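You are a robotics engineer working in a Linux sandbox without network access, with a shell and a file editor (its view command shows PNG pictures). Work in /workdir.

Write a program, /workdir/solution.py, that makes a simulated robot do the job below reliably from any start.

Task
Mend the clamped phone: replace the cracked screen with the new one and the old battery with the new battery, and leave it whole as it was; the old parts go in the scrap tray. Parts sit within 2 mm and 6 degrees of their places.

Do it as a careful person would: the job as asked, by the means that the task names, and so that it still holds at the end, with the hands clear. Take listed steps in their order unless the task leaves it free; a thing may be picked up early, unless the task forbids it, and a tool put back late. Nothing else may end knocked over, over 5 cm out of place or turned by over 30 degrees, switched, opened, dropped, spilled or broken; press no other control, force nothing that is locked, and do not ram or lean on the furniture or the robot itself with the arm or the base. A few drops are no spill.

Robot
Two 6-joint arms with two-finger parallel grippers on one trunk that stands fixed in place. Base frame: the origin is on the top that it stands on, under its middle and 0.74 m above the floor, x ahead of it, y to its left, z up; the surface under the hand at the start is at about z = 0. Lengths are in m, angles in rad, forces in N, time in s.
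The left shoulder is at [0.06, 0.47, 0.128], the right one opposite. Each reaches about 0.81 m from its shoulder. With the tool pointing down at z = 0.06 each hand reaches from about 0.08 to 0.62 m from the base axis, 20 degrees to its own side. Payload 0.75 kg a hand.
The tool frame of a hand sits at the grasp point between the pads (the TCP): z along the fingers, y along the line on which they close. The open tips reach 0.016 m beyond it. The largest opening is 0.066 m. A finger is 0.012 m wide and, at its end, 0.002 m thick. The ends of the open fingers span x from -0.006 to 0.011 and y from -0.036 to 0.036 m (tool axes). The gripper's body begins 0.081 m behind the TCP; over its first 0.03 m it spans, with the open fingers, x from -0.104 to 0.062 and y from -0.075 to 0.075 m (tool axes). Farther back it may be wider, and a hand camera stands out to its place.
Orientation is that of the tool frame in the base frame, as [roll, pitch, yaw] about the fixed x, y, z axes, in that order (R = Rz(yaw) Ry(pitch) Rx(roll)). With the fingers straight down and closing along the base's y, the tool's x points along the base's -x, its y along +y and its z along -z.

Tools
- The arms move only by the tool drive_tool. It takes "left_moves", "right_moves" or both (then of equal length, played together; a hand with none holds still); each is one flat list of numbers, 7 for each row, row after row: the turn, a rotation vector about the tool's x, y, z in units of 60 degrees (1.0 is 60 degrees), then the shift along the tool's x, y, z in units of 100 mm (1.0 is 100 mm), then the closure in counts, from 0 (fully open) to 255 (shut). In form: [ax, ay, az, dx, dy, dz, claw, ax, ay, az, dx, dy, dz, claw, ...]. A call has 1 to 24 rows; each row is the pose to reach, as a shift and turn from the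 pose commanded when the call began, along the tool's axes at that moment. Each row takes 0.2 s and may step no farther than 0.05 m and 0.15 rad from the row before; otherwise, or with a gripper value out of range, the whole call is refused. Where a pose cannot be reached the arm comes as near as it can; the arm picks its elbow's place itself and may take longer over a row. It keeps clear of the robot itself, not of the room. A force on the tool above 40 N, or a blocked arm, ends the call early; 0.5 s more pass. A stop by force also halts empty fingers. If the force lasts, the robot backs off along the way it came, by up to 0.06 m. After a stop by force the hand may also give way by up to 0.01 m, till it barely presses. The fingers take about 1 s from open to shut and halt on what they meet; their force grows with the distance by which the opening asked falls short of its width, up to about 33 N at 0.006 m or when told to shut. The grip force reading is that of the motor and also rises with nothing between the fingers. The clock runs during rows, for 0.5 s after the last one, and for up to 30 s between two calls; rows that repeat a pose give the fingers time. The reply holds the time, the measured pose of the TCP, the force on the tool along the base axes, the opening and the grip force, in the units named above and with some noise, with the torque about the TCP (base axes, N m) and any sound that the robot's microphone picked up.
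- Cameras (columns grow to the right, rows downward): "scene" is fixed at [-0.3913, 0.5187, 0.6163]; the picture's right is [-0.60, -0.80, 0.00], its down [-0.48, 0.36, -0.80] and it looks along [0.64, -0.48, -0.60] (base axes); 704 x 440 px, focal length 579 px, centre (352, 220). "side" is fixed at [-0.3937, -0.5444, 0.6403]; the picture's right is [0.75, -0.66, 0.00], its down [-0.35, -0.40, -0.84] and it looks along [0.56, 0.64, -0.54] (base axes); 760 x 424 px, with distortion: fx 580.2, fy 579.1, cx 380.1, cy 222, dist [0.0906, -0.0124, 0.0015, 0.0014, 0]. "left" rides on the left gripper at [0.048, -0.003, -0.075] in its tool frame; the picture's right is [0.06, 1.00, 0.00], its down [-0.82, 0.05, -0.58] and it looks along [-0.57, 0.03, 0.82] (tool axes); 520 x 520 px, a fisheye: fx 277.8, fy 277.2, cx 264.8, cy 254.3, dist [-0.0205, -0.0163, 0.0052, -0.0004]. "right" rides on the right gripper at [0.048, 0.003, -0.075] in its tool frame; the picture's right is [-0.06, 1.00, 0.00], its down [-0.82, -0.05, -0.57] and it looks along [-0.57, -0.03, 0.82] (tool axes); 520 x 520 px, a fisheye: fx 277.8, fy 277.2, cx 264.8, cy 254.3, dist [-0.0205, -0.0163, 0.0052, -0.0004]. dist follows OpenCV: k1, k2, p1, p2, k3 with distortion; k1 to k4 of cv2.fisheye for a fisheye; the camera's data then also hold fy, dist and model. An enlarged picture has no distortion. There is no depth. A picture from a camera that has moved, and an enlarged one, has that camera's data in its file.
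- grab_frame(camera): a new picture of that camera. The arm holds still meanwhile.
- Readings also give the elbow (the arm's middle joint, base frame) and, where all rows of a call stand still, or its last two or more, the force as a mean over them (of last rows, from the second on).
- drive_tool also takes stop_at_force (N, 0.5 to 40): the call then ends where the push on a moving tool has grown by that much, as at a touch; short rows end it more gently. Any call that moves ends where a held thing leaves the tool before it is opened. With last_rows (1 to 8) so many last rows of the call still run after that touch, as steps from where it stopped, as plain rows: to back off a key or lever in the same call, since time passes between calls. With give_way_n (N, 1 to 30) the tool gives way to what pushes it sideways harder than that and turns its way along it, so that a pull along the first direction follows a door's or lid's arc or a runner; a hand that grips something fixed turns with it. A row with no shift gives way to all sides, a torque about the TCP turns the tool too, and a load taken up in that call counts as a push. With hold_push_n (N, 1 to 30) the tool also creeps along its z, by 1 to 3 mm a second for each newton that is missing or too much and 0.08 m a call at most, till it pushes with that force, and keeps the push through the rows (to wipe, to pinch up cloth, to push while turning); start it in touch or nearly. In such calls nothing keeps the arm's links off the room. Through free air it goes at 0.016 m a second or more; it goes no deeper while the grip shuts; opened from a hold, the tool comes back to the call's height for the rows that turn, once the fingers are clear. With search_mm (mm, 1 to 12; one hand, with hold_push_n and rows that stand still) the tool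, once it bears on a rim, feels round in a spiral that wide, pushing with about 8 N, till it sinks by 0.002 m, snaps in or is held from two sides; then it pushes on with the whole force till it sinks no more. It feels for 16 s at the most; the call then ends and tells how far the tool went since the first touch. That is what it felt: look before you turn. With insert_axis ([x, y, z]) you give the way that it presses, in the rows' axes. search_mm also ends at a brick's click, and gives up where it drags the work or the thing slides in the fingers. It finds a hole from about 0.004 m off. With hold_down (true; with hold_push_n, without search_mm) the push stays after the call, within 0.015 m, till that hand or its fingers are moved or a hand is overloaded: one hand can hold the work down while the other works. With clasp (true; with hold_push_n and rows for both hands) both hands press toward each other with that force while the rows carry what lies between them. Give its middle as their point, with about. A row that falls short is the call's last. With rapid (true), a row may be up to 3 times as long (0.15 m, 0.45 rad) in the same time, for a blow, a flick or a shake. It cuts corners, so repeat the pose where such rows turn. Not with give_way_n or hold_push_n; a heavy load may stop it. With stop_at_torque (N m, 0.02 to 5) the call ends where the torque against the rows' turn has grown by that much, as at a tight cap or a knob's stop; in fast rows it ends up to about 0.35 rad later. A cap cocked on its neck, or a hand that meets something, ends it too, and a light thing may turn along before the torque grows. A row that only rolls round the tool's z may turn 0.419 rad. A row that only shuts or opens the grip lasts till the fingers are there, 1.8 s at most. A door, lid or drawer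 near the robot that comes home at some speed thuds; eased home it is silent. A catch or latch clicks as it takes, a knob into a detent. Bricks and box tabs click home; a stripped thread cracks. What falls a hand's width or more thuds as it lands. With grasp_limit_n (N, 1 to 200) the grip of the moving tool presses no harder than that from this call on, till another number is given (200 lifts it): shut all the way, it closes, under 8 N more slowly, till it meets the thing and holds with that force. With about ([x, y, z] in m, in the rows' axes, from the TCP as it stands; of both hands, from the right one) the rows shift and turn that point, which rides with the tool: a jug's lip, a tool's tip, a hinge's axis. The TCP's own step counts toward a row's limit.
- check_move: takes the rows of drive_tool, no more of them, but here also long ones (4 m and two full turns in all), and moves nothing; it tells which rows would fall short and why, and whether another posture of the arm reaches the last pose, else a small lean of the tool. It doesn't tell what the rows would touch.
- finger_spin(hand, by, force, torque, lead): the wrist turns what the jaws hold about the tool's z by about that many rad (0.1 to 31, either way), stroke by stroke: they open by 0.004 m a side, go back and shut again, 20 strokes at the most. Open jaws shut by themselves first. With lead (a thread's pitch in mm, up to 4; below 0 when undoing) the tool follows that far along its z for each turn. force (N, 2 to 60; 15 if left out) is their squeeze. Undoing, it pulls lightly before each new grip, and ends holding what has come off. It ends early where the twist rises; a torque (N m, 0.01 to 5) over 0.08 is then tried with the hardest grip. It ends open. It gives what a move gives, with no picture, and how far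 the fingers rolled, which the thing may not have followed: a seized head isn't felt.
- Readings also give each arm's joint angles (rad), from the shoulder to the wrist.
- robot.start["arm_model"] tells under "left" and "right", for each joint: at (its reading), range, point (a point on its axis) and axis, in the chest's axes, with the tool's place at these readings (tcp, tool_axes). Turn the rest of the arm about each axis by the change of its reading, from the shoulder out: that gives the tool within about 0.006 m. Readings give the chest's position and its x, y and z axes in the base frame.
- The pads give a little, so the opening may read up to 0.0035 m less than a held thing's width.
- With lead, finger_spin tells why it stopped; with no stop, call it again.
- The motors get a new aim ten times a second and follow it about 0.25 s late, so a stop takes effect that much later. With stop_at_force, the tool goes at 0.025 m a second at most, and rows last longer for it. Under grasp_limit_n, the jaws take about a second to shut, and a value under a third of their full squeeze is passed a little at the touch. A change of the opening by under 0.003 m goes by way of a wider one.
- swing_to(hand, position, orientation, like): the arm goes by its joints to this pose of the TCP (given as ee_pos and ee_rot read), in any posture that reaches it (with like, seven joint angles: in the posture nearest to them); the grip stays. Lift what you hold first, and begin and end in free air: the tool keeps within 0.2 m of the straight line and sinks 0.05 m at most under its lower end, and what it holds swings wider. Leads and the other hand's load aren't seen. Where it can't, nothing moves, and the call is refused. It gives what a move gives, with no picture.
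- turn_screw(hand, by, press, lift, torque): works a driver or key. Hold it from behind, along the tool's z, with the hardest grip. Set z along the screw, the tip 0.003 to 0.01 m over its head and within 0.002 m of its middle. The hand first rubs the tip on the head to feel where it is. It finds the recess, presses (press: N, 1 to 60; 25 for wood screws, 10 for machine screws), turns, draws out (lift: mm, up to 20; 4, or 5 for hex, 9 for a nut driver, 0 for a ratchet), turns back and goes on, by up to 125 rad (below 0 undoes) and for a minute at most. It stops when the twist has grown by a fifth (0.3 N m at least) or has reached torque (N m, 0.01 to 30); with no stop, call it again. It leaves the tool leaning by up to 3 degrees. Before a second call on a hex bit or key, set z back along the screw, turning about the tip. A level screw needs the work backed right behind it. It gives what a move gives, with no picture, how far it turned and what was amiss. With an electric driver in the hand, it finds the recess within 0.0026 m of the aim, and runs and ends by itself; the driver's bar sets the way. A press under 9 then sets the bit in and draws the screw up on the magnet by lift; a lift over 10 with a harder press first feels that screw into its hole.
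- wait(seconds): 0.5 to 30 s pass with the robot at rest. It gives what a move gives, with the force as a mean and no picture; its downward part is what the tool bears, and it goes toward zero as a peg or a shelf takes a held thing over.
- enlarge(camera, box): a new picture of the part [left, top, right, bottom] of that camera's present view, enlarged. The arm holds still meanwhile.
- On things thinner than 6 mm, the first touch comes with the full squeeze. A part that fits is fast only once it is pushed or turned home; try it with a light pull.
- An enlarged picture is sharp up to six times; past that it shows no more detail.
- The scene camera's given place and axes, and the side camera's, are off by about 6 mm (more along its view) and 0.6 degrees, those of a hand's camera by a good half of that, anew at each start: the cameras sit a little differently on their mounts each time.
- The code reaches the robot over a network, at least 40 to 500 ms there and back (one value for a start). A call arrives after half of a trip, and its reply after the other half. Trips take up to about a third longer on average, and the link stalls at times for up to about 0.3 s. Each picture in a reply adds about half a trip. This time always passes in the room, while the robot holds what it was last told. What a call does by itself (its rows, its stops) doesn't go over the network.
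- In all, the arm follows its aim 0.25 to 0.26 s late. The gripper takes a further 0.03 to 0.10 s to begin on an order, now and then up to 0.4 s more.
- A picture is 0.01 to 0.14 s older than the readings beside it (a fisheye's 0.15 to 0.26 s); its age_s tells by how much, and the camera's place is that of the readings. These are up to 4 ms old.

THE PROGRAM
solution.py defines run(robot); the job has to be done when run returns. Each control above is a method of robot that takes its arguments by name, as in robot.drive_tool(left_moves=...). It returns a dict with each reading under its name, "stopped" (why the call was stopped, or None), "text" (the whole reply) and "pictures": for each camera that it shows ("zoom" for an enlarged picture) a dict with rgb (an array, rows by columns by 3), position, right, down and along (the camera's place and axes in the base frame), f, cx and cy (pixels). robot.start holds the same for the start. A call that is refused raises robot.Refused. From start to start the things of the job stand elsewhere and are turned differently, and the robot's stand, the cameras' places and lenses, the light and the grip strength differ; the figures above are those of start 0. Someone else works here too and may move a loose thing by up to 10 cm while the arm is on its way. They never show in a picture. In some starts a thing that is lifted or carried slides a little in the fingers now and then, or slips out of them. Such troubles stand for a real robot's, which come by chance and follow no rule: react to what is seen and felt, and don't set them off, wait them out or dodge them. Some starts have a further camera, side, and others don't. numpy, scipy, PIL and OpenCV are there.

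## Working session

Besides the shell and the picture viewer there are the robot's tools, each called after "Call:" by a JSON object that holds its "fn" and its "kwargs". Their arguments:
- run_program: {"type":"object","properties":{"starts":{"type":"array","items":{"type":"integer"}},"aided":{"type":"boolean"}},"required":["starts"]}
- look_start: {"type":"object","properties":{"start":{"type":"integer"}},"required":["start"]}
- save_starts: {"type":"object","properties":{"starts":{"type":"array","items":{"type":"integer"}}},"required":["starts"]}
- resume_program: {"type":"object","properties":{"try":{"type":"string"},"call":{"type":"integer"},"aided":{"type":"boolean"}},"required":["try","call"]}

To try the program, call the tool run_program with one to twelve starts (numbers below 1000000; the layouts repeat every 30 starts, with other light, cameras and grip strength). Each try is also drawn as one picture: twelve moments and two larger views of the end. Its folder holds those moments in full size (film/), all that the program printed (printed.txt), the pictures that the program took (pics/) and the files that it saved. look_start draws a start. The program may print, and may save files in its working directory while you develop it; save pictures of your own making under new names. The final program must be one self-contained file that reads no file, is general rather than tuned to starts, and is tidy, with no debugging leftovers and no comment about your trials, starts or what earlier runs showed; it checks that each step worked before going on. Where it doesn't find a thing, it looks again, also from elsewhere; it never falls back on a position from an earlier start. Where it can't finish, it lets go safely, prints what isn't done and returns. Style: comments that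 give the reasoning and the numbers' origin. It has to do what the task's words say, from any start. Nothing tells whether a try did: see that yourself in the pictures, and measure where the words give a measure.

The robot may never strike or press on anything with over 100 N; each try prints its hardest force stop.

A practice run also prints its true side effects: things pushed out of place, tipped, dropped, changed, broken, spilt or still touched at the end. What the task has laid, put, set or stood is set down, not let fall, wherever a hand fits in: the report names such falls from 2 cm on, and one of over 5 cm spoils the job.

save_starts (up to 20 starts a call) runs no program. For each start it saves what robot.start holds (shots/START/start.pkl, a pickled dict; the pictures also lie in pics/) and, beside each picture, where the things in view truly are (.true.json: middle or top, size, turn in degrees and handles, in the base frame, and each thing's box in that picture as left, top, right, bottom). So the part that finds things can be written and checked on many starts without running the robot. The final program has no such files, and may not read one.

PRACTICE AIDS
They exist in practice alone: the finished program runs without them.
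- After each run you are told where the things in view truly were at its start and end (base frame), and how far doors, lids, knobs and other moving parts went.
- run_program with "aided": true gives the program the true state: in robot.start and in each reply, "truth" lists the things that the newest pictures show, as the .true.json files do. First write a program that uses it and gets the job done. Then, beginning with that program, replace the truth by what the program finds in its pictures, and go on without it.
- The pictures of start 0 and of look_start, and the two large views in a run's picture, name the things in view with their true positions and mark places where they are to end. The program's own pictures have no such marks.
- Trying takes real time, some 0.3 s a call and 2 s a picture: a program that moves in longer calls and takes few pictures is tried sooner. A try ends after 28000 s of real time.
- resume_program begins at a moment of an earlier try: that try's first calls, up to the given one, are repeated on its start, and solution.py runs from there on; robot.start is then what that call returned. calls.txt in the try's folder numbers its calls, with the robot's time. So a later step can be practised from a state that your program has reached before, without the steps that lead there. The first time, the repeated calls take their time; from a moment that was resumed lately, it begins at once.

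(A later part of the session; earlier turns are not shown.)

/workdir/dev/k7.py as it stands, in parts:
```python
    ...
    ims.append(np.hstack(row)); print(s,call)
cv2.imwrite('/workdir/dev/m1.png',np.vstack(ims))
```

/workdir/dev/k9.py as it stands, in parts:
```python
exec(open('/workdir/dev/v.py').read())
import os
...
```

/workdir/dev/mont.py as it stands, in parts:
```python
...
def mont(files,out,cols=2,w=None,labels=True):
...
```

Call:
{"fn": "run_program", "kwargs": {"starts": [131,132,133,134,135,136,137,138,139,140,141,154]}}

```text
start 131: the program ran to its end; ended at 618 s after 468 calls; force stops 0; side effects: none; picture: runs/069_start131/film.png
truly, at the start (base frame, m): new battery middle [0.314, 0.317, 0.014], turned -86.0 degrees; new screen middle [0.25, 0.408, 0.007], turned 10.0 degrees; cracked screen middle [0.193, 0.06, 0.027], turned -90.0 degrees; scrap top [0.218, -0.185, 0.004], turned -90.0 degrees; parts board middle [0.333, 0.06, 0.006], turned -90.0 degrees; leaflet middle [0.516, 0.088, 0.133], turned -95.0 degrees; scrap tray middle [0.218, -0.185, 0.012], turned -90.0 degrees; parts board middle [0.272, 0.315, 0.006], turned -86.0 degrees; earpiece middle [0.225, 0.57, 0.007], turned -90.0 degrees; front shell middle [0.286, 0.615, 0.011], turned -90.0 degrees; key mat middle [0.161, 0.575, 0.015], turned -90.0 degrees; parts board middle [0.223, 0.615, 0.006], turned -90.0 degrees; display window middle [0.225, 0.655, 0.013], turned -90.0 degrees; small display middle [0.161, 0.66, 0.014], turned -90.0 degrees
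truly, at the end (base frame, m): new battery middle [0.193, 0.055, 0.023], turned -90.0 degrees; new screen middle [0.193, 0.06, 0.027], turned -90.0 degrees; cracked screen middle [0.197, -0.184, 0.007], turned -90.0 degrees; old battery middle [0.253, -0.178, 0.006], turned -90.0 degrees; scrap top [0.218, -0.185, 0.004], turned -90.0 degrees; parts board middle [0.272, 0.315, 0.006], turned -86.0 degrees; scrap tray middle [0.218, -0.185, 0.012], turned -90.0 degrees; key mat middle [0.161, 0.575, 0.015], turned -90.0 degrees; front shell middle [0.286, 0.615, 0.011], turned -90.0 degrees; parts board middle [0.333, 0.06, 0.006], turned -90.0 degrees; parts board middle [0.223, 0.615, 0.006], turned -90.0 degrees; leaflet middle [0.516, 0.088, 0.133], turned -95.0 degrees; display window middle [0.225, 0.655, 0.013], turned -90.0 degrees
The phone is mended.

start 132: the program ran to its end; ended at 671 s after 462 calls; force stops 0; side effects: none; picture: runs/069_start132/film.png
truly, at the start (base frame, m): new battery middle [0.228, 0.268, 0.014], turned -81.0 degrees; new screen middle [0.087, 0.178, 0.006], turned -95.0 degrees; cracked screen middle [0.193, 0.01, 0.027], turned -90.0 degrees; scrap top [0.218, -0.235, 0.004], turned -90.0 degrees; leaflet middle [0.507, -0.063, 0.133], turned -88.0 degrees; parts board middle [0.333, 0.01, 0.006], turned -90.0 degrees; parts board middle [0.187, 0.263, 0.006], turned -81.0 degrees; scrap tray middle [0.218, -0.235, 0.012], turned -90.0 degrees; earpiece middle [0.225, 0.52, 0.007], turned -90.0 degrees; key mat middle [0.161, 0.525, 0.015], turned -90.0 degrees; front shell middle [0.286, 0.565, 0.011], turned -90.0 degrees
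truly, at the end (base frame, m): new battery middle [0.193, 0.006, 0.023], turned -90.0 degrees; new screen middle [0.193, 0.01, 0.027], turned -90.0 degrees; cracked screen middle [0.197, -0.232, 0.007], turned -90.0 degrees; old battery middle [0.253, -0.227, 0.006], turned -90.0 degrees; scrap top [0.218, -0.235, 0.004], turned -90.0 degrees; scrap tray middle [0.218, -0.235, 0.012], turned -90.0 degrees; parts board middle [0.187, 0.263, 0.006], turned -81.0 degrees; key mat middle [0.161, 0.525, 0.015], turned -90.0 degrees; front shell middle [0.286, 0.565, 0.011], turned -90.0 degrees; parts board middle [0.223, 0.565, 0.006], turned -90.0 degrees; display window middle [0.225, 0.605, 0.013], turned -90.0 degrees; small display middle [0.161, 0.61, 0.014], turned -90.0 degrees; leaflet middle [0.507, -0.063, 0.133], turned -88.0 degrees; parts board middle [0.333, 0.01, 0.006], turned -90.0 degrees
The phone is mended.

start 133: the program ran to its end; ended at 706 s after 506 calls; force stops 0; side effects: none; picture: runs/069_start133/film.png
truly, at the start (base frame, m): new battery middle [0.311, 0.278, 0.014], turned -81.0 degrees; new screen middle [0.164, 0.285, 0.006], turned -80.0 degrees; cracked screen middle [0.293, 0.06, 0.027], turned -90.0 degrees; scrap top [0.318, -0.185, 0.004], turned -90.0 degrees; parts board middle [0.433, 0.06, 0.006], turned -90.0 degrees; scrap tray middle [0.318, -0.185, 0.012], turned -90.0 degrees; parts board middle [0.269, 0.272, 0.006], turned -81.0 degrees; leaflet middle [0.617, 0.164, 0.133], turned -92.0 degrees; earpiece middle [0.325, 0.57, 0.007], turned -90.0 degrees; key mat middle [0.261, 0.575, 0.015], turned -90.0 degrees; front shell middle [0.386, 0.615, 0.011], turned -90.0 degrees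; parts board middle [0.323, 0.615, 0.006], turned -90.0 degrees
truly, at the end (base frame, m): new screen middle [0.293, 0.06, 0.027], turned -90.0 degrees; cracked screen middle [0.297, -0.183, 0.007], turned -90.0 degrees; old battery middle [0.353, -0.176, 0.006], turned -90.0 degrees; scrap top [0.318, -0.185, 0.004], turned -90.0 degrees; parts board middle [0.269, 0.272, 0.006], turned -81.0 degrees; scrap tray middle [0.318, -0.185, 0.012], turned -90.0 degrees; key mat middle [0.261, 0.575, 0.015], turned -90.0 degrees; parts board middle [0.323, 0.615, 0.006], turned -90.0 degrees; front shell middle [0.386, 0.615, 0.011], turned -90.0 degrees; display window middle [0.325, 0.655, 0.013], turned -90.0 degrees; small display middle [0.261, 0.66, 0.014], turned -90.0 degrees; parts board middle [0.433, 0.06, 0.006], turned -90.0 degrees; leaflet middle [0.617, 0.164, 0.133], turned -92.0 degrees
The phone is mended.

start 134: the program ran to its end; ended at 592 s after 454 calls; force stops 0; side effects: none; picture: runs/069_start134/film.png
truly, at the start (base frame, m): new battery middle [0.28, 0.205, 0.014], turned -74.0 degrees; new screen middle [0.226, -0.024, 0.007], turned 76.0 degrees; cracked screen middle [0.293, -0.04, 0.027], turned -90.0 degrees; scrap top [0.318, -0.285, 0.004], turned -90.0 degrees; scrap tray middle [0.318, -0.285, 0.012], turned -90.0 degrees; parts board middle [0.239, 0.195, 0.006], turned -74.0 degrees; parts board middle [0.433, -0.04, 0.006], turned -90.0 degrees; leaflet middle [0.612, -0.115, 0.133], turned -93.0 degrees; earpiece middle [0.325, 0.47, 0.007], turned -90.0 degrees; key mat middle [0.261, 0.475, 0.015], turned -90.0 degrees
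truly, at the end (base frame, m): new battery middle [0.293, -0.044, 0.023], turned -90.0 degrees; coil plate middle [0.293, -0.051, 0.025], turned -90.0 degrees; new screen middle [0.293, -0.04, 0.027], turned -90.0 degrees; cracked screen middle [0.297, -0.284, 0.007], turned -90.0 degrees; old battery middle [0.353, -0.279, 0.006], turned -90.0 degrees; scrap top [0.318, -0.285, 0.004], turned -90.0 degrees; scrap tray middle [0.318, -0.285, 0.012], turned -90.0 degrees; key mat middle [0.261, 0.475, 0.015], turned -90.0 degrees; parts board middle [0.239, 0.195, 0.006], turned -74.0 degrees; parts board middle [0.323, 0.515, 0.006], turned -90.0 degrees; front shell middle [0.386, 0.515, 0.011], turned -90.0 degrees; display window middle [0.325, 0.555, 0.013], turned -90.0 degrees; small display middle [0.261, 0.56, 0.014], turned -90.0 degrees; parts board middle [0.433, -0.04, 0.006], turned -90.0 degrees; leaflet middle [0.612, -0.115, 0.133], turned -93.0 degrees; back shell middle [0.293, 0.72, 0.018], turned -90.0 degrees
The phone is mended.

start 135: the program ran to its end; ended at 744 s after 480 calls; force stops 0; side effects: none; picture: runs/069_start135/film.png
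truly, at the start (base frame, m): new battery middle [0.377, 0.252, 0.014], turned -95.0 degrees; new screen middle [0.176, 0.039, 0.003], turned -132.0 degrees; cracked screen middle [0.293, 0.01, 0.027], turned -90.0 degrees; scrap top [0.318, -0.235, 0.004], turned -90.0 degrees; parts board middle [0.336, 0.258, 0.006], turned -95.0 degrees; parts board middle [0.433, 0.01, 0.006], turned -90.0 degrees; scrap tray middle [0.318, -0.235, 0.012], turned -90.0 degrees; leaflet middle [0.622, 0.045, 0.133], turned -90.0 degrees; earpiece middle [0.325, 0.52, 0.007], turned -90.0 degrees; key mat middle [0.261, 0.525, 0.015], turned -90.0 degrees
truly, at the end (base frame, m): new battery middle [0.293, 0.006, 0.023], turned -90.0 degrees; new screen middle [0.293, 0.01, 0.027], turned -90.0 degrees; cracked screen middle [0.298, -0.234, 0.007], turned -90.0 degrees; old battery middle [0.354, -0.23, 0.006], turned -90.0 degrees; scrap top [0.318, -0.235, 0.004], turned -90.0 degrees; parts board middle [0.336, 0.258, 0.006], turned -95.0 degrees; scrap tray middle [0.318, -0.235, 0.012], turned -90.0 degrees; key mat middle [0.261, 0.525, 0.015], turned -90.0 degrees; parts board middle [0.323, 0.565, 0.006], turned -90.0 degrees; front shell middle [0.386, 0.565, 0.011], turned -90.0 degrees; display window middle [0.325, 0.605, 0.013], turned -90.0 degrees; small display middle [0.261, 0.61, 0.014], turned -90.0 degrees; parts board middle [0.433, 0.01, 0.006], turned -90.0 degrees
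The phone is mended.

start 136: the program ran to its end; ended at 750 s after 588 calls; force stops 0; side effects: none; picture: runs/069_start136/film.png
truly, at the start (base frame, m): new battery middle [0.313, 0.303, 0.014], turned -87.0 degrees; new screen middle [0.45, 0.292, 0.003], turned -72.0 degrees; cracked screen middle [0.293, 0.06, 0.027], turned -90.0 degrees; scrap top [0.318, -0.185, 0.004], turned -90.0 degrees; scrap tray middle [0.318, -0.185, 0.012], turned -90.0 degrees; parts board middle [0.271, 0.302, 0.006], turned -87.0 degrees; parts board middle [0.433, 0.06, 0.006], turned -90.0 degrees; leaflet middle [0.623, 0.091, 0.133], turned -91.0 degrees; earpiece middle [0.325, 0.57, 0.007], turned -90.0 degrees; key mat middle [0.261, 0.575, 0.015], turned -90.0 degrees; front shell middle [0.386, 0.615, 0.011], turned -90.0 degrees; parts board middle [0.323, 0.615, 0.006], turned -90.0 degrees
truly, at the end (base frame, m): new battery middle [0.293, 0.056, 0.023], turned -90.0 degrees; new screen middle [0.293, 0.06, 0.027], turned -90.0 degrees; cracked screen middle [0.299, -0.183, 0.007], turned -90.0 degrees; old battery middle [0.354, -0.177, 0.006], turned -90.0 degrees; scrap top [0.318, -0.185, 0.004], turned -90.0 degrees; parts board middle [0.271, 0.302, 0.006], turned -87.0 degrees; scrap tray middle [0.318, -0.185, 0.012], turned -90.0 degrees; key mat middle [0.261, 0.575, 0.015], turned -90.0 degrees; parts board middle [0.323, 0.615, 0.006], turned -90.0 degrees; front shell middle [0.386, 0.615, 0.011], turned -90.0 degrees; display window middle [0.325, 0.655, 0.013], turned -90.0 degrees; small display middle [0.261, 0.66, 0.014], turned -90.0 degrees; parts board middle [0.433, 0.06, 0.006], turned -90.0 degrees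; leaflet middle [0.623, 0.091, 0.133], turned -91.0 degrees
Trying again: the new battery lies 2.4 mm off its place.
The phone is mended.

start 137: the program ran to its end; ended at 1044 s after 581 calls; force stops 0; side effects: none; picture: runs/069_start137/film.png
truly, at the start (base frame, m): new battery middle [0.183, 0.292, 0.014], turned -91.0 degrees; new screen middle [0.016, 0.235, 0.005], turned -106.0 degrees; cracked screen middle [0.193, 0.06, 0.027], turned -90.0 degrees; scrap top [0.218, -0.185, 0.004], turned -90.0 degrees; parts board middle [0.141, 0.294, 0.006], turned -91.0 degrees; leaflet middle [0.518, 0.103, 0.133], turned -89.0 degrees; scrap tray middle [0.218, -0.185, 0.012], turned -90.0 degrees; parts board middle [0.333, 0.06, 0.006], turned -90.0 degrees; earpiece middle [0.225, 0.57, 0.007], turned -90.0 degrees
truly, at the end (base frame, m): new battery middle [0.193, 0.055, 0.023], turned -90.0 degrees; new screen middle [0.193, 0.06, 0.027], turned -90.0 degrees; cracked screen middle [0.197, -0.183, 0.007], turned -90.0 degrees; old battery middle [0.253, -0.178, 0.006], turned -90.0 degrees; scrap top [0.218, -0.185, 0.004], turned -90.0 degrees; parts board middle [0.141, 0.294, 0.006], turned -91.0 degrees; scrap tray middle [0.218, -0.185, 0.012], turned -90.0 degrees; earpiece middle [0.225, 0.57, 0.007], turned -90.0 degrees; key mat middle [0.161, 0.575, 0.015], turned -90.0 degrees; front shell middle [0.286, 0.615, 0.011], turned -90.0 degrees; parts board middle [0.333, 0.06, 0.006], turned -90.0 degrees; parts board middle [0.223, 0.615, 0.006], turned -90.0 degrees; leaflet middle [0.518, 0.103, 0.133], turned -89.0 degrees; display window middle [0.225, 0.655, 0.013], turned -90.0 degrees
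Trying again: the cracked screen has left the fingers.
Trying again: the bracket is not where it was.
Trying again: the new screen has left the fingers.
The phone is mended.

start 138: the program ran to its end; ended at 859 s after 495 calls; force stops 0; side effects: none; picture: runs/069_start138/film.png
truly, at the start (base frame, m): new battery middle [0.299, 0.273, 0.014], turned -84.0 degrees; new screen middle [0.137, 0.078, 0.003], turned -69.0 degrees; cracked screen middle [0.293, 0.06, 0.027], turned -90.0 degrees; scrap top [0.318, -0.185, 0.004], turned -90.0 degrees; parts board middle [0.433, 0.06, 0.006], turned -90.0 degrees; scrap tray middle [0.318, -0.185, 0.012], turned -90.0 degrees; parts board middle [0.257, 0.271, 0.006], turned -84.0 degrees; leaflet middle [0.61, 0.02, 0.133], turned -93.0 degrees
truly, at the end (base frame, m): new battery middle [0.293, 0.055, 0.023], turned -90.0 degrees; new screen middle [0.293, 0.06, 0.027], turned -90.0 degrees; cracked screen middle [0.299, -0.183, 0.007], turned 90.0 degrees; old battery middle [0.354, -0.177, 0.006], turned -90.0 degrees; scrap top [0.318, -0.185, 0.004], turned -90.0 degrees; parts board middle [0.257, 0.271, 0.006], turned -84.0 degrees; scrap tray middle [0.318, -0.185, 0.012], turned -90.0 degrees; key mat middle [0.261, 0.575, 0.015], turned -90.0 degrees; parts board middle [0.323, 0.615, 0.006], turned -90.0 degrees; front shell middle [0.386, 0.615, 0.011], turned -90.0 degrees; display window middle [0.325, 0.655, 0.013], turned -90.0 degrees; small display middle [0.261, 0.66, 0.014], turned -90.0 degrees; parts board middle [0.433, 0.06, 0.006], turned -90.0 degrees
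The phone is mended.

start 139: the program ran to its end; ended at 889 s after 540 calls; force stops 0; side effects: none; picture: runs/069_start139/film.png
truly, at the start (base frame, m): new battery middle [0.349, 0.343, 0.014], turned -62.0 degrees; new screen middle [0.136, 0.241, 0.003], turned -96.0 degrees; cracked screen middle [0.243, 0.06, 0.027], turned -90.0 degrees; scrap top [0.268, -0.185, 0.004], turned -90.0 degrees; parts board middle [0.383, 0.06, 0.006], turned -90.0 degrees; parts board middle [0.312, 0.324, 0.006], turned -62.0 degrees; scrap tray middle [0.268, -0.185, 0.012], turned -90.0 degrees; leaflet middle [0.572, 0.19, 0.133], turned -88.0 degrees; earpiece middle [0.275, 0.57, 0.007], turned -90.0 degrees; front shell middle [0.336, 0.615, 0.011], turned -90.0 degrees; key mat middle [0.211, 0.575, 0.015], turned -90.0 degrees; parts board middle [0.273, 0.615, 0.006], turned -90.0 degrees; display window middle [0.275, 0.655, 0.013], turned -90.0 degrees; small display middle [0.211, 0.66, 0.014], turned -90.0 degrees
truly, at the end (base frame, m): new battery middle [0.243, 0.056, 0.023], turned -90.0 degrees; new screen middle [0.243, 0.06, 0.027], turned -90.0 degrees; cracked screen middle [0.248, -0.183, 0.007], turned -90.0 degrees; old battery middle [0.304, -0.178, 0.006], turned -91.0 degrees; scrap top [0.268, -0.185, 0.004], turned -90.0 degrees; parts board middle [0.312, 0.324, 0.006], turned -62.0 degrees; scrap tray middle [0.268, -0.185, 0.012], turned -90.0 degrees; earpiece middle [0.275, 0.57, 0.007], turned -90.0 degrees; key mat middle [0.211, 0.575, 0.015], turned -90.0 degrees; front shell middle [0.336, 0.615, 0.011], turned -90.0 degrees; parts board middle [0.273, 0.615, 0.006], turned -90.0 degrees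; leaflet middle [0.572, 0.19, 0.133], turned -88.0 degrees; parts board middle [0.383, 0.06, 0.006], turned -90.0 degrees; display window middle [0.275, 0.655, 0.013], turned -90.0 degrees; small display middle [0.211, 0.66, 0.014], turned -90.0 degrees
Trying again: the cracked screen has left the fingers.
The phone is mended.

start 140: the program ran to its end; ended at 866 s after 620 calls; force stops 0; side effects: none; picture: runs/069_start140/film.png
truly, at the start (base frame, m): new battery middle [0.26, 0.268, 0.014], turned -83.0 degrees; new screen middle [0.115, 0.145, 0.006], turned -94.0 degrees; cracked screen middle [0.293, 0.06, 0.027], turned -90.0 degrees; scrap top [0.318, -0.185, 0.004], turned -90.0 degrees; parts board middle [0.433, 0.06, 0.006], turned -90.0 degrees; scrap tray middle [0.318, -0.185, 0.012], turned -90.0 degrees; parts board middle [0.218, 0.265, 0.006], turned -83.0 degrees; leaflet middle [0.614, 0.095, 0.133], turned -88.0 degrees; earpiece middle [0.325, 0.57, 0.007], turned -90.0 degrees; key mat middle [0.261, 0.575, 0.015], turned -90.0 degrees
truly, at the end (base frame, m): new battery middle [0.293, 0.056, 0.023], turned -90.0 degrees; new screen middle [0.293, 0.06, 0.027], turned -90.0 degrees; cracked screen middle [0.297, -0.185, 0.007], turned 90.0 degrees; old battery middle [0.352, -0.192, 0.006], turned 90.0 degrees; scrap top [0.318, -0.185, 0.004], turned -90.0 degrees; parts board middle [0.218, 0.265, 0.006], turned -83.0 degrees; scrap tray middle [0.318, -0.185, 0.012], turned -90.0 degrees; key mat middle [0.261, 0.575, 0.015], turned -90.0 degrees; parts board middle [0.323, 0.615, 0.006], turned -90.0 degrees; front shell middle [0.386, 0.615, 0.011], turned -90.0 degrees; parts board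 middle [0.433, 0.06, 0.006], turned -90.0 degrees; display window middle [0.325, 0.655, 0.013], turned -90.0 degrees; small display middle [0.261, 0.66, 0.014], turned -90.0 degrees; leaflet middle [0.614, 0.095, 0.133], turned -88.0 degrees
Trying again: the coil plate has left the fingers.
Trying again: the coil plate is not where it was.
The phone is mended.

start 141: the program ran to its end; ended at 689 s after 467 calls; force stops 0; side effects: none; picture: runs/069_start141/film.png
truly, at the start (base frame, m): new battery middle [0.328, 0.254, 0.014], turned -111.0 degrees; new screen middle [0.119, -0.052, 0.003], turned -110.0 degrees; cracked screen middle [0.243, 0.01, 0.027], turned -90.0 degrees; scrap top [0.268, -0.235, 0.004], turned -90.0 degrees; scrap tray middle [0.268, -0.235, 0.012], turned -90.0 degrees; parts board middle [0.383, 0.01, 0.006], turned -90.0 degrees; parts board middle [0.29, 0.27, 0.006], turned -111.0 degrees; leaflet middle [0.564, -0.081, 0.133], turned -91.0 degrees; earpiece middle [0.275, 0.52, 0.007], turned -90.0 degrees
truly, at the end (base frame, m): new battery middle [0.243, 0.006, 0.023], turned -90.0 degrees; connector bracket middle [0.243, 0.045, 0.025], turned -90.0 degrees; coil plate middle [0.243, -0.001, 0.025], turned -90.0 degrees; new screen middle [0.243, 0.01, 0.027], turned -90.0 degrees; cracked screen middle [0.248, -0.234, 0.007], turned -90.0 degrees; old battery middle [0.304, -0.228, 0.006], turned -90.0 degrees; scrap top [0.268, -0.235, 0.004], turned -90.0 degrees; parts board middle [0.29, 0.27, 0.006], turned -111.0 degrees; scrap tray middle [0.268, -0.235, 0.012], turned -90.0 degrees; key mat middle [0.211, 0.525, 0.015], turned -90.0 degrees; front shell middle [0.336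, 0.565, 0.011], turned -90.0 degrees; parts board middle [0.273, 0.565, 0.006], turned -90.0 degrees; display window middle [0.275, 0.605, 0.013], turned -90.0 degrees; small display middle [0.211, 0.61, 0.014], turned -90.0 degrees; leaflet middle [0.564, -0.081, 0.133], turned -91.0 degrees; parts board middle [0.383, 0.01, 0.006], turned -90.0 degrees
The phone is mended.

start 154: the program ran to its end; ended at 826 s after 562 calls; force stops 0; side effects: none; picture: runs/069_start154/film.png
truly, at the start (base frame, m): new battery middle [0.347, 0.314, 0.014], turned -101.0 degrees; new screen middle [0.202, 0.262, 0.006], turned 168.0 degrees; cracked screen middle [0.293, 0.06, 0.027], turned -90.0 degrees; scrap top [0.318, -0.185, 0.004], turned -90.0 degrees; scrap tray middle [0.318, -0.185, 0.012], turned -90.0 degrees; parts board middle [0.433, 0.06, 0.006], turned -90.0 degrees; parts board middle [0.307, 0.323, 0.006], turned -101.0 degrees; leaflet middle [0.608, 0.116, 0.133], turned -91.0 degrees
truly, at the end (base frame, m): new battery middle [0.293, 0.056, 0.023], turned -90.0 degrees; new screen middle [0.293, 0.06, 0.027], turned -90.0 degrees; cracked screen middle [0.295, -0.185, 0.007], turned -90.0 degrees; old battery middle [0.353, -0.178, 0.006], turned -90.0 degrees; scrap top [0.318, -0.185, 0.004], turned -90.0 degrees; parts board middle [0.307, 0.323, 0.006], turned -101.0 degrees; scrap tray middle [0.318, -0.185, 0.012], turned -90.0 degrees; key mat middle [0.261, 0.575, 0.015], turned -90.0 degrees; parts board middle [0.323, 0.615, 0.006], turned -90.0 degrees; front shell middle [0.386, 0.615, 0.011], turned -90.0 degrees; parts board middle [0.433, 0.06, 0.006], turned -90.0 degrees; display window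 middle [0.325, 0.655, 0.013], turned -90.0 degrees; small display middle [0.261, 0.66, 0.014], turned -90.0 degrees; leaflet middle [0.608, 0.116, 0.133], turned -91.0 degrees
Trying again: the left hand doesn't see the clamp.
Trying again: the new battery lies 2.4 mm off its place.
The phone is mended.
```

View /workdir/runs/069_start133/film.png

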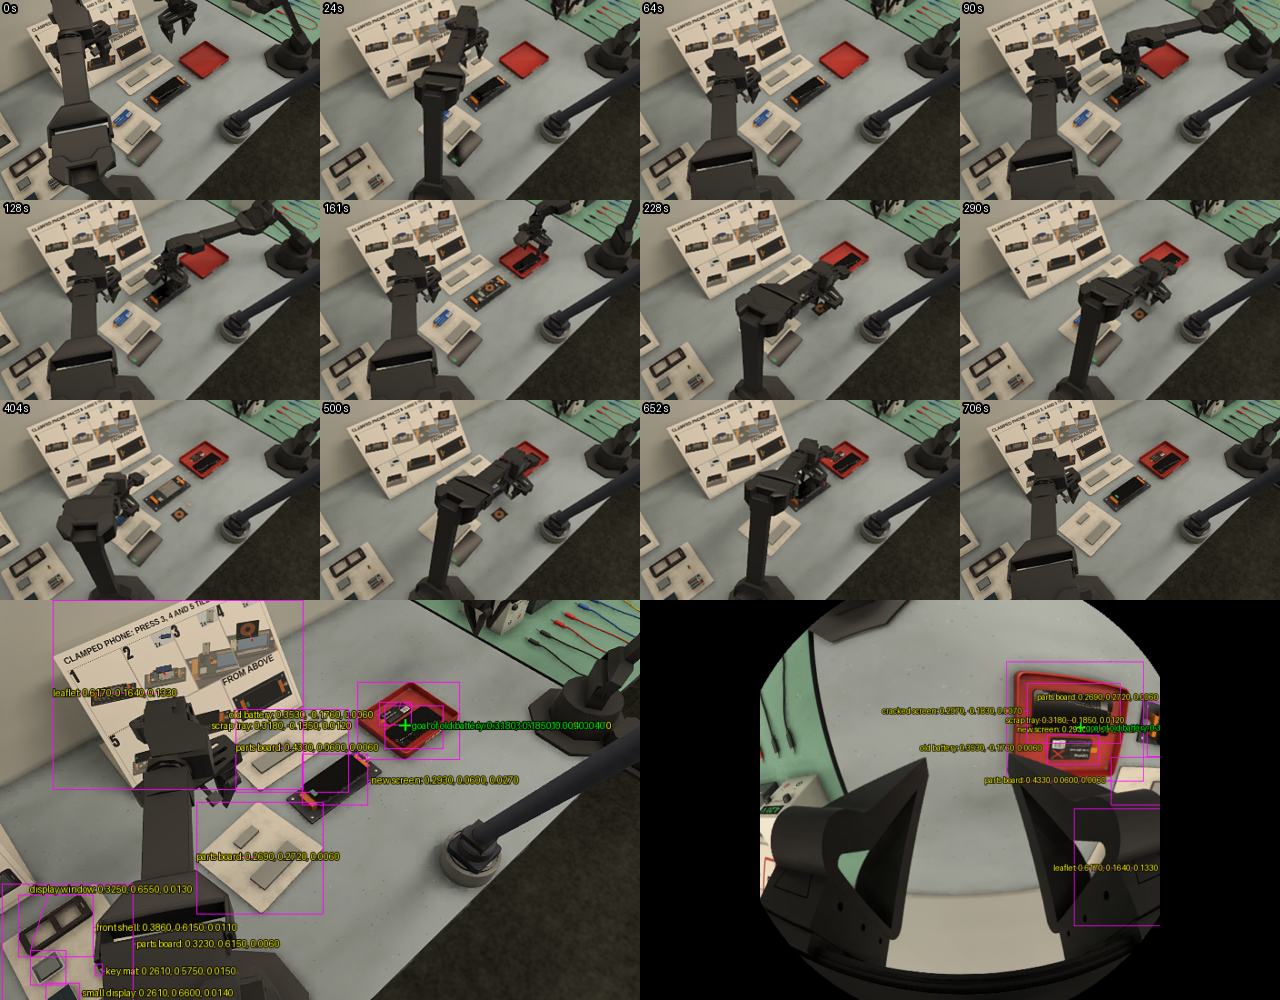

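```bash
cd /workdir; ls runs/069_start133 runs/069_start133/film; ls runs/069_start133/pics | tail -30; ls dev
```

```text
runs/069_start133:
calls.txt
film
film.png
pics
printed.txt
solution.py

runs/069_start133/film:
00_0s.png
01_24s.png
02_64s.png
03_90s.png
04_128s.png
05_161s.png
06_228s.png
07_290s.png
08_404s.png
09_500s.png
10_652s.png
11_706s.png
501_left.json
501_left.png
504_left.json
504_left.png
509_left.json
509_left.png
514_left.json
514_left.png
521_left.json
521_left.png
525_left.json
525_left.png
532_left.json
532_left.png
538_left.json
538_left.png
539_zoom.json
539_zoom.png
546_right.json
546_right.png
547_zoom.json
547_zoom.png
550_right.json
550_right.png
551_zoom.json
551_zoom.png
554_right.json
554_right.png
555_zoom.json
555_zoom.png
a1.pkl
a1.py
a2.py
a3.py
a4.py
a5.py
brief.sh
build.sh
c1.py
c2.py
c3.py
c4.py
c5.py
c6.py
c7.py
c8.py
c9.py
calls.py
cases.txt
drop.py
dv.py
e1.py
e10.py
e11.py
e12.py
e13.py
e2.py
e3.py
e4.py
e5.py
e6.py
e7.py
e8.py
e9.py
f1.py
f2.py
f3.py
f4.py
falls_032.pkl
g1.py
g2.py
g3.py
g4.py
g5.py
g6.py
g6b.py
g7.py
h1.py
h2.py
h3.py
h4.py
h5.py
h6.py
hooks.py
k1.py
k2.py
k3.py
k4.py
k5.py
k6.py
k7.py
k8.py
k9.py
kin.py
kin_in.py
l1.py
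l2.py
l3.py
l4.py
lib0.py
log.sh
m1.png
m2.png
m3.png
mont.py
n1.py
n2.py
n3.py
o0.txt
o1.txt
p.png
plain_053.py
plain_066.py
plain_068.py
plain_069.py
plot.py
s1.py
s2.py
src_026
src_028
src_044
src_048
src_052b
src_056
src_066
src_068
src_069
sub.py
t1.py
t2.py
t3.py
t4.py
t5.py
t6.py
v.py
v12.pkl
v16.pkl
vall.pkl
vis0.py
x1.py
x2.py
```

```bash
cd /workdir; head -5 runs/069_start133/calls.txt | cut -c1-300; for r in runs/069_*; do echo $r $(grep -c -i snap $r/calls.txt) $(grep -i snap $r/calls.txt | cut -c1-12 | tr '\n' ' '); done; cat dev/mont.py; cat dev/brief.sh
```

```text
1 1.2 s swing_to
2 2.1 s swing_to
3 3.3 s wait
4 4.4 s wait
5 4.6 s grab_frame
runs/069_start131 0
runs/069_start132 0
runs/069_start133 0
runs/069_start134 0
runs/069_start135 0
runs/069_start136 0
runs/069_start137 0
runs/069_start138 0
runs/069_start139 0
runs/069_start140 0
runs/069_start141 0
runs/069_start154 0
import sys, cv2, numpy as np
def mont(files,out,cols=2,w=None,labels=True):
    ims=[cv2.imread(f) if isinstance(f,str) else f for f in files]
    if w: ims=[cv2.resize(i,(w,int(i.shape[0]*w/i.shape[1])),interpolation=cv2.INTER_AREA if w<i.shape[1] else cv2.INTER_CUBIC) for i in ims]
    H=max(i.shape[0] for i in ims);W=max(i.shape[1] for i in ims)
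    rows=(len(ims)+cols-1)//cols
    o=np.zeros((rows*H,cols*W,3),np.uint8)
    for k,i in enumerate(ims):
        y,x=k//cols*H,k%cols*W
        o[y:y+i.shape[0],x:x+i.shape[1]]=i
        if labels and isinstance(files[k],str): cv2.putText(o,'/'.join(files[k].split('/')[-3::2]),(x+3,y+14),0,0.45,(0,255,255),1)
    cv2.imwrite(out,o)
if __name__=='__main__':
    mont(sys.argv[4:],sys.argv[1],int(sys.argv[2]),int(sys.argv[3]) or None)
#!/bin/sh
# brief.sh RUN : per start, the sounds, troubles, holds, seats
for d in /workdir/runs/$1*; do echo "== $(basename $d)"; grep -h 'FORCED\|JOINT\|HEARD\|TROUBLE\|off_seat\|STEP\|CRASH' $d/dev.txt | sed 's/^\[ *\([0-9]*\) *[0-9.]*\] */\1:/; s/==== STEP \([0-9]*\).*/\n S\1/; s/HEARD //; s/off_seat /o/; s/!!!! TROUBLE/!!/' | tr '\n' ' ' | sed 's/[0-9]*:  S/ | S/g'; echo; done
```

```bash
cd /workdir; cat > dev/p1.py <<'E'
import sys,glob,json,cv2,numpy as np,os
sys.path.insert(0,'/workdir/dev')
from mont import mont
out=[]
for r in sorted(glob.glob('/workdir/runs/%s_*'%sys.argv[1])):
    zs=sorted(glob.glob(r+'/pics/*_zoom.png'),key=lambda f:int(os.path.basename(f).split('_')[0]))
    best=None
    for f in zs[::-1]:
        im=cv2.imread(f); g=cv2.cvtColor(cv2.GaussianBlur(im,(0,0),2),cv2.COLOR_BGR2HSV)
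        h,w=g.shape[:2]; c=g[h//4:3*h//4,w//4:3*w//4]
        m=((c[...,0]>5)&(c[...,0]<20)&(c[...,1]>120)&(c[...,2]>60)).mean()
        if m>0.2: best=f;break
    print(r,best)
    if best:
        k=int(os.path.basename(best).split('_')[0]); 
        w=glob.glob(r+'/pics/%03d_*.png'%(k-1))[0]
        im=cv2.imread(w)[60:400,90:430]; im=cv2.resize(im,(420,420),interpolation=cv2.INTER_CUBIC)
        cv2.putText(im,r[-8:]+' %d'%k,(3,16),0,0.55,(0,255,255),1); out.append(im)
mont(out,'/workdir/dev/m1.png',4)
E
python3 dev/p1.py 069
```

```text
/workdir/runs/069_start131 /workdir/runs/069_start131/pics/456_zoom.png
/workdir/runs/069_start132 /workdir/runs/069_start132/pics/442_zoom.png
/workdir/runs/069_start133 /workdir/runs/069_start133/pics/474_zoom.png
/workdir/runs/069_start134 /workdir/runs/069_start134/pics/433_zoom.png
/workdir/runs/069_start135 /workdir/runs/069_start135/pics/460_zoom.png
/workdir/runs/069_start136 /workdir/runs/069_start136/pics/570_zoom.png
/workdir/runs/069_start137 /workdir/runs/069_start137/pics/521_zoom.png
/workdir/runs/069_start138 /workdir/runs/069_start138/pics/470_zoom.png
/workdir/runs/069_start139 /workdir/runs/069_start139/pics/524_zoom.png
/workdir/runs/069_start140 /workdir/runs/069_start140/pics/601_zoom.png
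/workdir/runs/069_start141 /workdir/runs/069_start141/pics/451_zoom.png
/workdir/runs/069_start154 /workdir/runs/069_start154/pics/550_zoom.png
```

View /workdir/dev/m1.png

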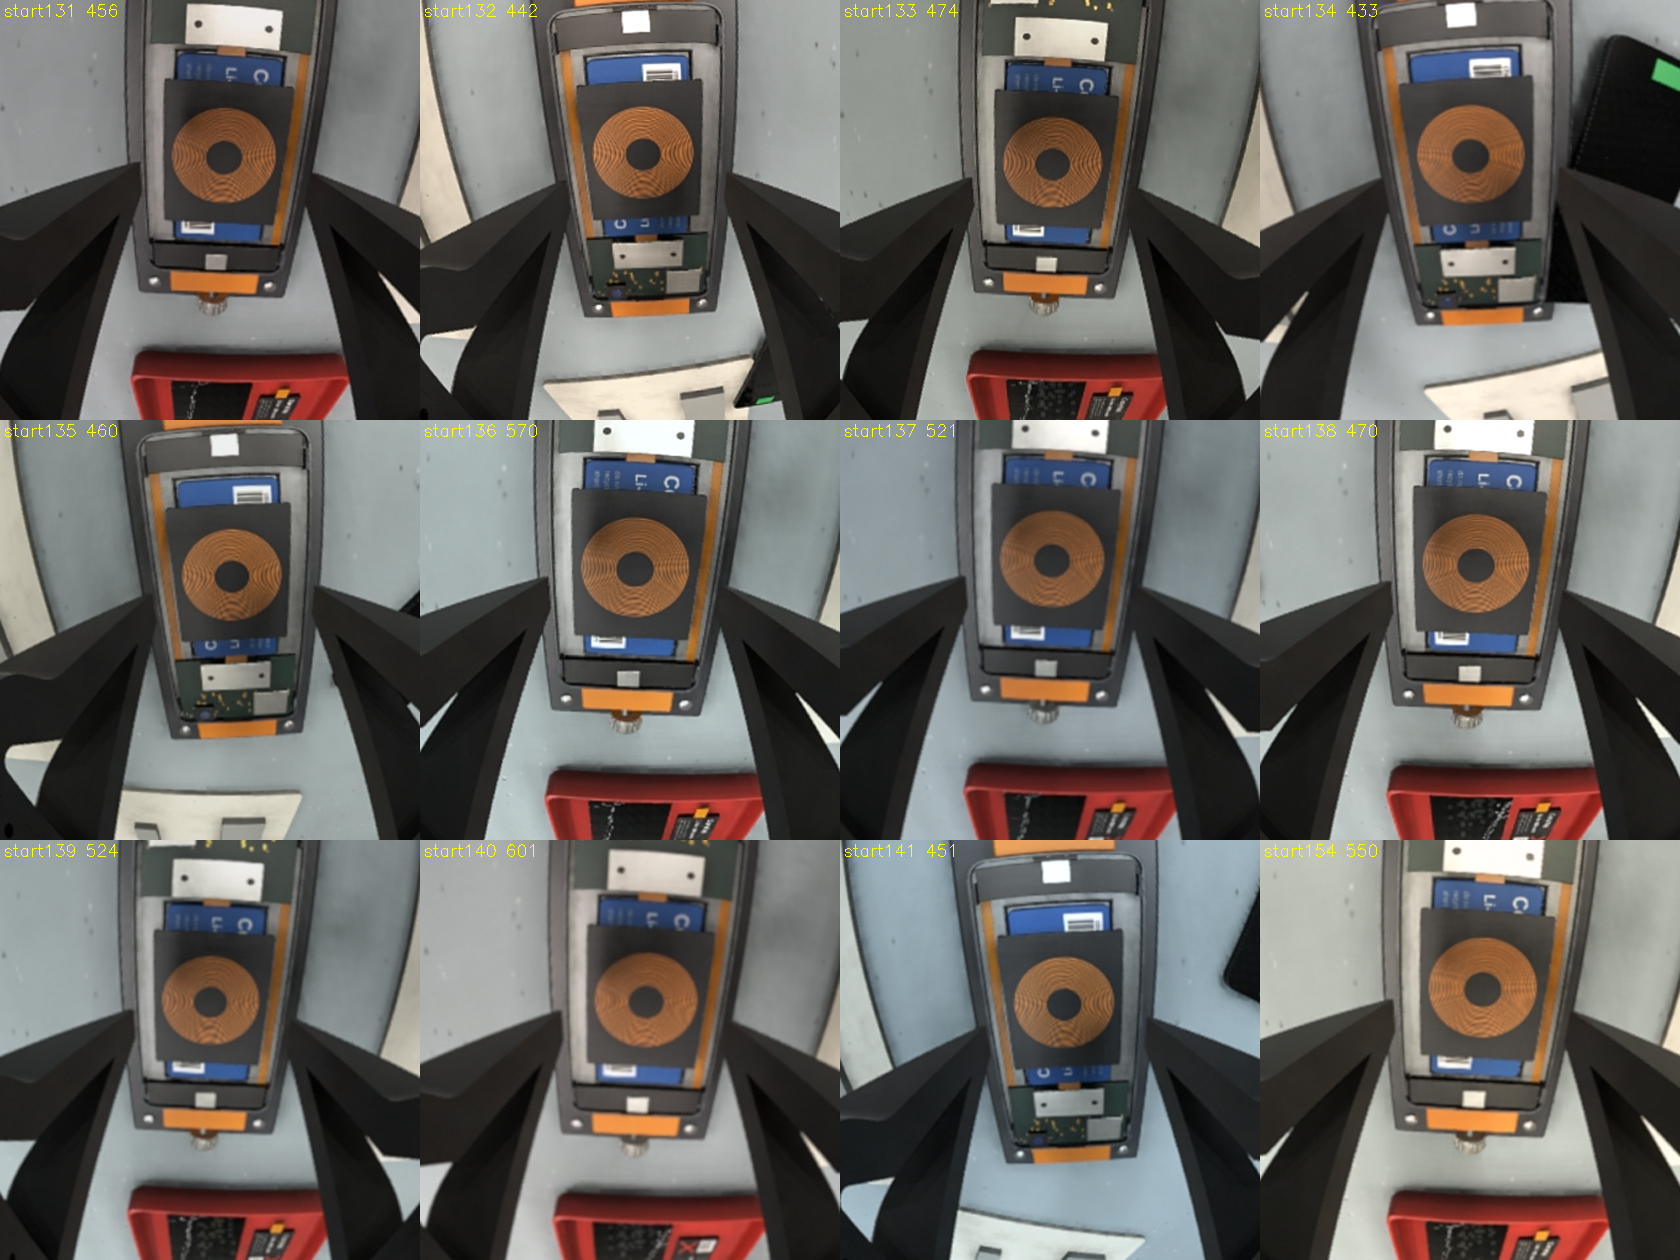

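```bash
cd /workdir; cmp solution.py dev/plain_069.py && echo ok
```

```text
ok
```

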